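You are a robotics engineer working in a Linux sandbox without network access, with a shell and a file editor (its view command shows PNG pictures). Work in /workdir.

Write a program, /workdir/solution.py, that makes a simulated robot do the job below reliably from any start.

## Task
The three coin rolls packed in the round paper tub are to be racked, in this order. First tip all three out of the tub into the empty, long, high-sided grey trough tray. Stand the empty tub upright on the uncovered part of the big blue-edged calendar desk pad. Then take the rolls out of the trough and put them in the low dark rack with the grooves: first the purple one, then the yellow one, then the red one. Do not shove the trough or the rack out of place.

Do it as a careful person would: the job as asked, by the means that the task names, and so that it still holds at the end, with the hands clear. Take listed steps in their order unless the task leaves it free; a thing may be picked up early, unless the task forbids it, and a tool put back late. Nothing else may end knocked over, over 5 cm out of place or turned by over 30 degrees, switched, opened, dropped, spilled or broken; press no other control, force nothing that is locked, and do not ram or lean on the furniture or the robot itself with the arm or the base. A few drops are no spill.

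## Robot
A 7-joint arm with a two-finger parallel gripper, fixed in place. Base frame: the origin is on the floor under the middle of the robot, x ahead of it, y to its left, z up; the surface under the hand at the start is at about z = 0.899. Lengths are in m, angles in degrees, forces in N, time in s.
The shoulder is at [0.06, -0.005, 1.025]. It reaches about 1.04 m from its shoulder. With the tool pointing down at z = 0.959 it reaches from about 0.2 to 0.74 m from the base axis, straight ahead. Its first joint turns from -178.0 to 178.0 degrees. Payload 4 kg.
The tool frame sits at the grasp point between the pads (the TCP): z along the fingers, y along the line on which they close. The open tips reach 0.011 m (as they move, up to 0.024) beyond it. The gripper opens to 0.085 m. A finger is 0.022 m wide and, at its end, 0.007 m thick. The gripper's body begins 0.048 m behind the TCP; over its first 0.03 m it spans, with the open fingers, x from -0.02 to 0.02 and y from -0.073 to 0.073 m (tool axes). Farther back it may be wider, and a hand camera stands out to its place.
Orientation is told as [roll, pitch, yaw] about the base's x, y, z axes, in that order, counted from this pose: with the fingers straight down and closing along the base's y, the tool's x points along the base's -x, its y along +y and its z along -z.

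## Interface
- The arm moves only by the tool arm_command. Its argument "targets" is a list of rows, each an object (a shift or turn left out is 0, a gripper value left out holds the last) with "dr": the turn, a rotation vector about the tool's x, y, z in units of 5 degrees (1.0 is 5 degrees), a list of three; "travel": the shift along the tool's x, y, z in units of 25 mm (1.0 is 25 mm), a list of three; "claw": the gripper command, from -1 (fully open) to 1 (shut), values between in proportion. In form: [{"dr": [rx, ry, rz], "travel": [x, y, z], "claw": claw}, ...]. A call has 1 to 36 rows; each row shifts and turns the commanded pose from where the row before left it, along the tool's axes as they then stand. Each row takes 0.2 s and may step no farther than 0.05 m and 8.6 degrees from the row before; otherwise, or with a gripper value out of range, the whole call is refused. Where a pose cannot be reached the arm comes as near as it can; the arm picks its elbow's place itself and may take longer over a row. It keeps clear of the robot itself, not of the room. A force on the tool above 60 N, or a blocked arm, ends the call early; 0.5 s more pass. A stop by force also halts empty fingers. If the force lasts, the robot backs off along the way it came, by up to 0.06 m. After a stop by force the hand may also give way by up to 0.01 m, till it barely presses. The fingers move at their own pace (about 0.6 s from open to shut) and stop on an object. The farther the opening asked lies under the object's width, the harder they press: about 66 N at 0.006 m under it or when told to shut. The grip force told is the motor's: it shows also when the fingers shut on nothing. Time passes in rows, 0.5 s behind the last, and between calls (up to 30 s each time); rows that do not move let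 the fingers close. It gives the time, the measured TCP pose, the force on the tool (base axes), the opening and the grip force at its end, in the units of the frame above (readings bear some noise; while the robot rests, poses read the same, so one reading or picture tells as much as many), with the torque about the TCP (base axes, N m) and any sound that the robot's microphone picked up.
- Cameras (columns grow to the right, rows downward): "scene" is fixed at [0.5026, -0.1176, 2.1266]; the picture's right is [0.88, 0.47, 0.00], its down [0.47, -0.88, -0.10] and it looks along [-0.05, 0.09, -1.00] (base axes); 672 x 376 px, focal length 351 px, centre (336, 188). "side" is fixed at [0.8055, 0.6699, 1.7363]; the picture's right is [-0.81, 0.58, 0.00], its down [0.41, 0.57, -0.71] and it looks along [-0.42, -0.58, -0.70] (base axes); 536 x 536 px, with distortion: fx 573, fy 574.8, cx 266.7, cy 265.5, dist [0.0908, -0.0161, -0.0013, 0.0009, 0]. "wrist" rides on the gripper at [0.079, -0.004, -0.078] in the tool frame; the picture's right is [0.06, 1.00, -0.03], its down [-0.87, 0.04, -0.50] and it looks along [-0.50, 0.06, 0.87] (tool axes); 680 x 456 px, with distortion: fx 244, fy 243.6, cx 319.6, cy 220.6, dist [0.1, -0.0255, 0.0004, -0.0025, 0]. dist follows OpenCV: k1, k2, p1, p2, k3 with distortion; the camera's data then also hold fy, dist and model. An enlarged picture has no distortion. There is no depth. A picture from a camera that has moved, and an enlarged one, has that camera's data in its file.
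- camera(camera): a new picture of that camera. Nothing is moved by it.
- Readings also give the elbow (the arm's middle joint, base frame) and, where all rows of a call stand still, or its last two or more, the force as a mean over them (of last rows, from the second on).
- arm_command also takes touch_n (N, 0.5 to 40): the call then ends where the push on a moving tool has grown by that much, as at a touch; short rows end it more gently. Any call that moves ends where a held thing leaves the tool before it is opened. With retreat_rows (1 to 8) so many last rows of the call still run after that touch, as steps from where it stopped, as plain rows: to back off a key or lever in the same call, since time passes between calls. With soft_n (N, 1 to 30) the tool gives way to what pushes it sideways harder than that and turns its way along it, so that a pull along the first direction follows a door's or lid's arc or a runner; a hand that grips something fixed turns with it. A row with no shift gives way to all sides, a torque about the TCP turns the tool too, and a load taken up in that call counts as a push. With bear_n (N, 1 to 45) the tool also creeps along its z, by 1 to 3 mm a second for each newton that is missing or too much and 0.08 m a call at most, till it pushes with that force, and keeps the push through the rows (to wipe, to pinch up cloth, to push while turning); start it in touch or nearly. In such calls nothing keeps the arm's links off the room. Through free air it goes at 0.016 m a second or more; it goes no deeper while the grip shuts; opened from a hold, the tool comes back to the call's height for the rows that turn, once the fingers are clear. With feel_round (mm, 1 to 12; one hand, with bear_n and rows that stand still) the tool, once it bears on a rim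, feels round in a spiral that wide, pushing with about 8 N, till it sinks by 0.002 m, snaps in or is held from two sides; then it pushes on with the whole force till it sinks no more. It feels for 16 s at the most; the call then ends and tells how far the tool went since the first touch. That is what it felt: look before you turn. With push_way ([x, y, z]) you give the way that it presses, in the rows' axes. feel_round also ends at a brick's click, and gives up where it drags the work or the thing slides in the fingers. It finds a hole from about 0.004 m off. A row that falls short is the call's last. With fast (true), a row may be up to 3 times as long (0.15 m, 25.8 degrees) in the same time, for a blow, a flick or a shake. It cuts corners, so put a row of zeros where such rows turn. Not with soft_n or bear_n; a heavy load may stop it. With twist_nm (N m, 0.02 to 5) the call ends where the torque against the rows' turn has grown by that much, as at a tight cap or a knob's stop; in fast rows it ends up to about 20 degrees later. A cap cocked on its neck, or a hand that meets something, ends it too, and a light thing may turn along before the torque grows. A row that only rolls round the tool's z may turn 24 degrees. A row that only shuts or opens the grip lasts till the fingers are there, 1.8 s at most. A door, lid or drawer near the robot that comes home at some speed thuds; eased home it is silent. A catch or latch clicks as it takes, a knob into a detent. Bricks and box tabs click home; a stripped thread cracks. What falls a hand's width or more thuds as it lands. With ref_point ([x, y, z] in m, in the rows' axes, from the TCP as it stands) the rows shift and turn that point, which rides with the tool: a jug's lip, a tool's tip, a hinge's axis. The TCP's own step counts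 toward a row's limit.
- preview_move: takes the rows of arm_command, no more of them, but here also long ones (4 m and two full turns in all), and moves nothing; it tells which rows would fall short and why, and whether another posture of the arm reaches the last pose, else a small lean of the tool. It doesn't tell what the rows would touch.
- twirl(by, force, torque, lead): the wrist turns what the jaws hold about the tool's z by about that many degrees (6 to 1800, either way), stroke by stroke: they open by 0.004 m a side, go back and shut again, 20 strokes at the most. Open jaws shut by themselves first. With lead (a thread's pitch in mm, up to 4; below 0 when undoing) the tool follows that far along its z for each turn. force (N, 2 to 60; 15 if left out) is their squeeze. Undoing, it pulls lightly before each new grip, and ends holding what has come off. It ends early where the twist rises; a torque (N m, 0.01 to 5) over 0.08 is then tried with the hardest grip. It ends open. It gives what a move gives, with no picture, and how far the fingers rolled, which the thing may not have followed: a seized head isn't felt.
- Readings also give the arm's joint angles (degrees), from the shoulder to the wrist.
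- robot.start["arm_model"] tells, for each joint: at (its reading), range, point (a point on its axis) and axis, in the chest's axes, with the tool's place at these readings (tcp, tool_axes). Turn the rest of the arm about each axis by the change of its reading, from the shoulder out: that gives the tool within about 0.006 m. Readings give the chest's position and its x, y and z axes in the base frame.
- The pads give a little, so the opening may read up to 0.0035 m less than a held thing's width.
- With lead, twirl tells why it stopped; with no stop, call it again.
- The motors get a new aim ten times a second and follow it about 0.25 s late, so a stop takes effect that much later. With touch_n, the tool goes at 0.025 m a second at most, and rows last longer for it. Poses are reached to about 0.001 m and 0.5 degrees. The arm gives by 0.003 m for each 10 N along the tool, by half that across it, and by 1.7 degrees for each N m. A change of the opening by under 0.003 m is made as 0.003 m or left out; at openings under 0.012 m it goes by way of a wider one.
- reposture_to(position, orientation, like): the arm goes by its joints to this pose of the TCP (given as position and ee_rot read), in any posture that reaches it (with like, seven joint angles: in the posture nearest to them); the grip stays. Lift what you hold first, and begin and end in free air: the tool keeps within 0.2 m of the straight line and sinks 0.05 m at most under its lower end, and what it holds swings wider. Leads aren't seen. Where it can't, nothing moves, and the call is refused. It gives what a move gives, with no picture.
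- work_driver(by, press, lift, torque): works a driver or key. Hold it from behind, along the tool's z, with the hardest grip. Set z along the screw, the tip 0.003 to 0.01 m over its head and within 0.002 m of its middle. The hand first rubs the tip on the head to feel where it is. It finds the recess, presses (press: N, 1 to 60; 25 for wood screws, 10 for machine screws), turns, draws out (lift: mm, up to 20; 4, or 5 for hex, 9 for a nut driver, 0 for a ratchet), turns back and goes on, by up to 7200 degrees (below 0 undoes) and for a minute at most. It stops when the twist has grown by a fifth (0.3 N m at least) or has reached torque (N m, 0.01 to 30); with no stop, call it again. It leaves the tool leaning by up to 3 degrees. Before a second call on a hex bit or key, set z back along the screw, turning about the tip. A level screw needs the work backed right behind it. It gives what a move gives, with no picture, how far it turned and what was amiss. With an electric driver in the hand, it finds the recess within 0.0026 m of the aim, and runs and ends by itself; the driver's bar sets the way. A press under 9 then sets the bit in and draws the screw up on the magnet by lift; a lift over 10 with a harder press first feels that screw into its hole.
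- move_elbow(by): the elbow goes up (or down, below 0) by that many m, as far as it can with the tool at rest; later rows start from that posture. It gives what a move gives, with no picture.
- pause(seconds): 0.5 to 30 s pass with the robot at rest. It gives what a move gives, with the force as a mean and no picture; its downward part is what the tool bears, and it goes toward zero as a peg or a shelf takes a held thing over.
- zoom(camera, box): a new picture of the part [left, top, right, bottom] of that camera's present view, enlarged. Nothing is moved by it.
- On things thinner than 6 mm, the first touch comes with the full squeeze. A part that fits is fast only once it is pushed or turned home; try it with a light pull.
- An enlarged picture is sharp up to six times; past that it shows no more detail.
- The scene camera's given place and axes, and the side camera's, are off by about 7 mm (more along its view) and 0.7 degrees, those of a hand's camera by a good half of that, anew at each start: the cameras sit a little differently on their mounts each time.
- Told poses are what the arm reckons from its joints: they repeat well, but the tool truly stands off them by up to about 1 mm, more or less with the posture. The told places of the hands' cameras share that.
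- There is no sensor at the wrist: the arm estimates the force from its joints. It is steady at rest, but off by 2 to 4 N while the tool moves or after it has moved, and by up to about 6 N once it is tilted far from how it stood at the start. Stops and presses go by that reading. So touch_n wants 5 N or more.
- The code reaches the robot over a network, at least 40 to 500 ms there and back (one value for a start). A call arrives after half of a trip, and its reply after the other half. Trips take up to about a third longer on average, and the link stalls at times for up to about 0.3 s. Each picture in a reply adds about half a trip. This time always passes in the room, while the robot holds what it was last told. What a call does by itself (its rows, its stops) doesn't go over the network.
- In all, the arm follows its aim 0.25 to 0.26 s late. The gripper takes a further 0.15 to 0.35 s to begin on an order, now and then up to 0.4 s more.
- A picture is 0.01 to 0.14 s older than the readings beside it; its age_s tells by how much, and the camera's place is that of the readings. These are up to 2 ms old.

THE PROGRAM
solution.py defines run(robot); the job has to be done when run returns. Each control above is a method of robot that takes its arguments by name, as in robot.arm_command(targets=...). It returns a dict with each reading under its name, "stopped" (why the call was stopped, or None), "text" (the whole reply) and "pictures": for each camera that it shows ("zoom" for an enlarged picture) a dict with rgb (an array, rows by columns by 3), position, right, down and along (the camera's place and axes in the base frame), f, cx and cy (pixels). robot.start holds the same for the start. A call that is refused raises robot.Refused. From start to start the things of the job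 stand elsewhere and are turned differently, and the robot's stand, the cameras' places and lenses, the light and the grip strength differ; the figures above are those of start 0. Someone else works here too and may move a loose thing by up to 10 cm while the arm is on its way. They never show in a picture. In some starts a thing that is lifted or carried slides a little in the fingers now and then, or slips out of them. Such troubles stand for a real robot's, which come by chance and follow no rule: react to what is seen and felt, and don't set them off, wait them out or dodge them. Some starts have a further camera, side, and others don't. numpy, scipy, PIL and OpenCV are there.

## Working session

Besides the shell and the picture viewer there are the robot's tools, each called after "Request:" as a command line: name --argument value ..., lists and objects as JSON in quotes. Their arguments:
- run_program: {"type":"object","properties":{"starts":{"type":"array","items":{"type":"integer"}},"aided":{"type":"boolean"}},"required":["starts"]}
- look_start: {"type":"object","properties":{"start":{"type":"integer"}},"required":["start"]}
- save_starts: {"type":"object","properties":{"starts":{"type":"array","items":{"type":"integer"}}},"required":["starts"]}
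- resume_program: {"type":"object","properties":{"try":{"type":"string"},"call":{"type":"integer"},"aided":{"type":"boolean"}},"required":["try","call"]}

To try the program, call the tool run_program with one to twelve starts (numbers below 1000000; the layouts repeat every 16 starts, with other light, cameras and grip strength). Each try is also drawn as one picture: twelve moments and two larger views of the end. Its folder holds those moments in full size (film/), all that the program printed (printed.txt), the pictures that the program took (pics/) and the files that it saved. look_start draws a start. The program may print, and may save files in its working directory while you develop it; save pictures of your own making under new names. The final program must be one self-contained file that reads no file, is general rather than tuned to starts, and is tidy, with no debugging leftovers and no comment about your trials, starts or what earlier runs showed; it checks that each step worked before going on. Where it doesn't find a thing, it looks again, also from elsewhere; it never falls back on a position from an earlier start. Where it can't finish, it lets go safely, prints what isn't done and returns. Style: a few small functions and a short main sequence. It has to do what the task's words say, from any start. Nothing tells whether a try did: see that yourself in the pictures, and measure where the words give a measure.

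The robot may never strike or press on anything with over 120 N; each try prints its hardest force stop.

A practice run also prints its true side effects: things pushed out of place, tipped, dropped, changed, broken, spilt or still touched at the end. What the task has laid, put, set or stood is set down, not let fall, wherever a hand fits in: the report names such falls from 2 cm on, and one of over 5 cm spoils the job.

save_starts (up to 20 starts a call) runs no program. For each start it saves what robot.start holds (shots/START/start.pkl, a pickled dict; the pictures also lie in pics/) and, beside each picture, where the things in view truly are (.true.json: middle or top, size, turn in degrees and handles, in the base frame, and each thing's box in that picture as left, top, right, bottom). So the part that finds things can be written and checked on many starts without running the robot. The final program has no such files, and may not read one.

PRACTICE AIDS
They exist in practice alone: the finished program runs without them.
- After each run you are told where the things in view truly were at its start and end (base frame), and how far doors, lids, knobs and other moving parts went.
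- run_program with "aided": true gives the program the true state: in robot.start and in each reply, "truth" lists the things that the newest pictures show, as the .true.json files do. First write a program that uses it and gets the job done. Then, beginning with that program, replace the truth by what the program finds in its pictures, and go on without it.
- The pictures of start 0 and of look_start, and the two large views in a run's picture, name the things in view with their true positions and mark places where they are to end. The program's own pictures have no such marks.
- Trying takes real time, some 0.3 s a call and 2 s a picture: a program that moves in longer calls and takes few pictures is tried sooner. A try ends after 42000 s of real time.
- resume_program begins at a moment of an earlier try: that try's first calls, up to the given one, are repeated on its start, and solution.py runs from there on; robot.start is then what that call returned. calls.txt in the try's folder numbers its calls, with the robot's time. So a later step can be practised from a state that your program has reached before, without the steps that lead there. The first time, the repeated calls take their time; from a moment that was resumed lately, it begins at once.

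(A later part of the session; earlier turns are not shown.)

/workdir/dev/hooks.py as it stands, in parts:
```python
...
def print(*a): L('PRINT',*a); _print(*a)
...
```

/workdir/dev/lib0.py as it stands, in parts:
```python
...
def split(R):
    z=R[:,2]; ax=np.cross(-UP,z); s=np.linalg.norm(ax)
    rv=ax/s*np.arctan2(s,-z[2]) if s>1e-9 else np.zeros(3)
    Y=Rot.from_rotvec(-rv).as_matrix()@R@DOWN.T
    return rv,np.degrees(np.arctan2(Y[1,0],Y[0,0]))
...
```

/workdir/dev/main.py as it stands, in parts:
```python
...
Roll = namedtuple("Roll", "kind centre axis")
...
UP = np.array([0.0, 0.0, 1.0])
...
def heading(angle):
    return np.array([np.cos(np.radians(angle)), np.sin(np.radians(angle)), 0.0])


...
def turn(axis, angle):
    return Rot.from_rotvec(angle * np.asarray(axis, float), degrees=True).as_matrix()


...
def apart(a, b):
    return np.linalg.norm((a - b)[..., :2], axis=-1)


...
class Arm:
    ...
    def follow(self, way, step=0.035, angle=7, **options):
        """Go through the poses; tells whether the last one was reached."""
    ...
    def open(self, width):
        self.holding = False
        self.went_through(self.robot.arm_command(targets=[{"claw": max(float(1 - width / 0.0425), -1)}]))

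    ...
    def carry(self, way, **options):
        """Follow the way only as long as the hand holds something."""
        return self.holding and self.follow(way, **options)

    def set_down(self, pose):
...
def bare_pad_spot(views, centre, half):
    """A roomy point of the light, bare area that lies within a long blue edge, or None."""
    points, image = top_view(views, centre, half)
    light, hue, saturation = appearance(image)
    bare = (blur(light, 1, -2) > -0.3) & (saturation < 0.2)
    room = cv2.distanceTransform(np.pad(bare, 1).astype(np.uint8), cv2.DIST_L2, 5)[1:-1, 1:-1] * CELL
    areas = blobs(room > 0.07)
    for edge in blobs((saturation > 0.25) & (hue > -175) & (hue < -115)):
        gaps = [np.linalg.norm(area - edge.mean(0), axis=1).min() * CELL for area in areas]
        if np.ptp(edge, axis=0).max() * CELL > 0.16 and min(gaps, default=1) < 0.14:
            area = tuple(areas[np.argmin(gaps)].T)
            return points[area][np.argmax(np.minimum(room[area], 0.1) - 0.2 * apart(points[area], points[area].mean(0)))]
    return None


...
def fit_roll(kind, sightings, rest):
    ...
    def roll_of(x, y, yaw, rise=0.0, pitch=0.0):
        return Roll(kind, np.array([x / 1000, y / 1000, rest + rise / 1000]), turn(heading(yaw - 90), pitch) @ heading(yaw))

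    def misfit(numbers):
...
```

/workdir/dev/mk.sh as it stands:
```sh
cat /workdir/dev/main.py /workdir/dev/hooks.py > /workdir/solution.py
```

View /tmp/m.png

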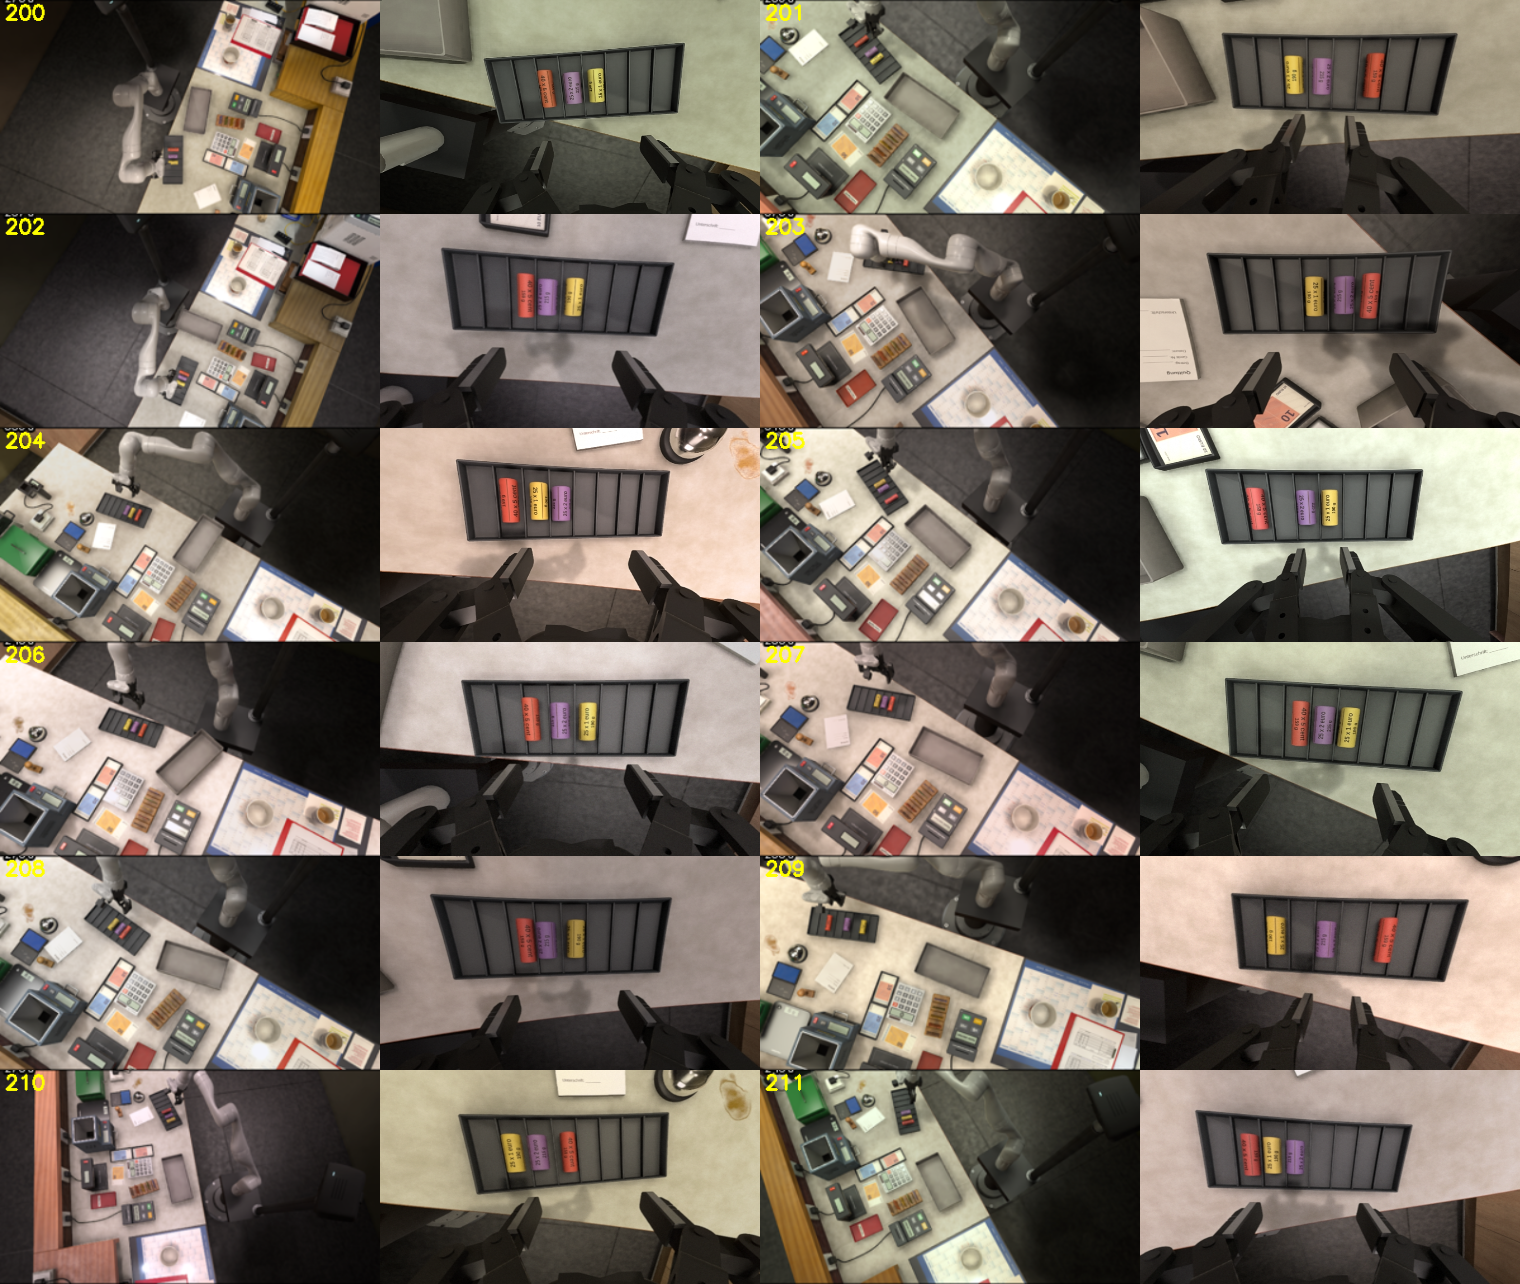

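View /tmp/n.png

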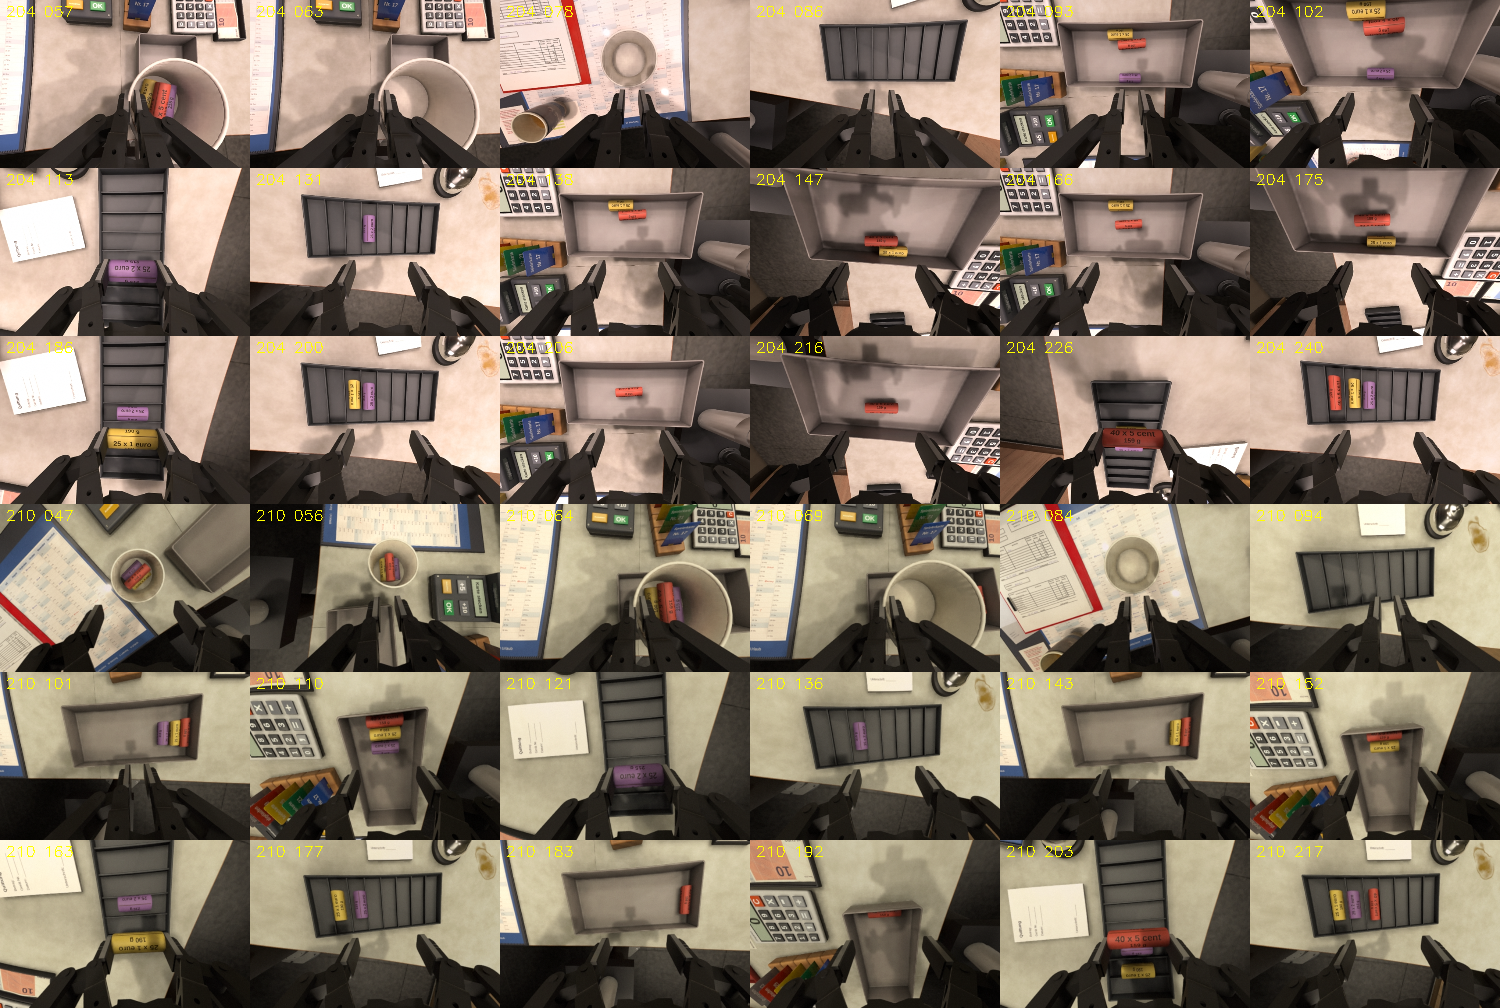

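```bash
cd /workdir; cp dev/main.py dev/main_v8.py; python - <<'E'
s=open('dev/main.py').read()
s=s.replace('''        return self.holding and self.follow(way, **options)
''','''        if not self.holding:
            return False
        arrived = self.follow(way, **options)
        if not self.holding:
            print(f"What the hand held slipped out at {self.reply['clock']:.0f} s.")
        return arrived
''')
s=s.replace('''            return points[area][np.argmax(np.minimum(room[area], 0.1) - 0.2 * apart(points[area], points[area].mean(0)))]
''','''            off_middle = apart(points[area], points[area].mean(0))
            return points[area][np.argmax(np.minimum(room[area], 0.1) - 0.2 * off_middle)]
''')
s=s.replace('''        return Roll(kind, np.array([x / 1000, y / 1000, rest + rise / 1000]), turn(heading(yaw - 90), pitch) @ heading(yaw))
''','''        return Roll(kind, rest * UP + np.array([x, y, rise]) / 1000, turn(heading(yaw - 90), pitch) @ heading(yaw))
''')
open('dev/main.py','w').write(s)
E
cp dev/main.py solution.py; awk 'length>120' solution.py; python -c "import solution"; rm -rf __pycache__
cat > dev/ends.py <<'E'
import glob,cv2,sys,numpy as np
ims=[]
for d in sorted(glob.glob(f'/workdir/runs/{sys.argv[1]}*')):
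    print(d.split('/')[-1],open(d+'/printed.txt').read().strip().replace('\n',' | '))
    f=cv2.imread(d+'/film.png')
    a=cv2.resize(cv2.imread(sorted(glob.glob(d+'/film/*'))[-1]),(400,225)); b=cv2.imread(sorted(glob.glob(d+'/pics/*wrist.png'))[-1])
    cv2.putText(a,d.split('start')[-1],(5,20),0,.7,(0,255,255),2)
    ims+=[cv2.resize(i,(260,150)) for i in (a,b)]
while len(ims)%6: ims.append(np.zeros_like(ims[0]))
cv2.imwrite('/tmp/m.png',np.vstack([np.hstack(ims[i:i+6]) for i in range(0,len(ims),6)]))
E
```

```text
(no output)
```

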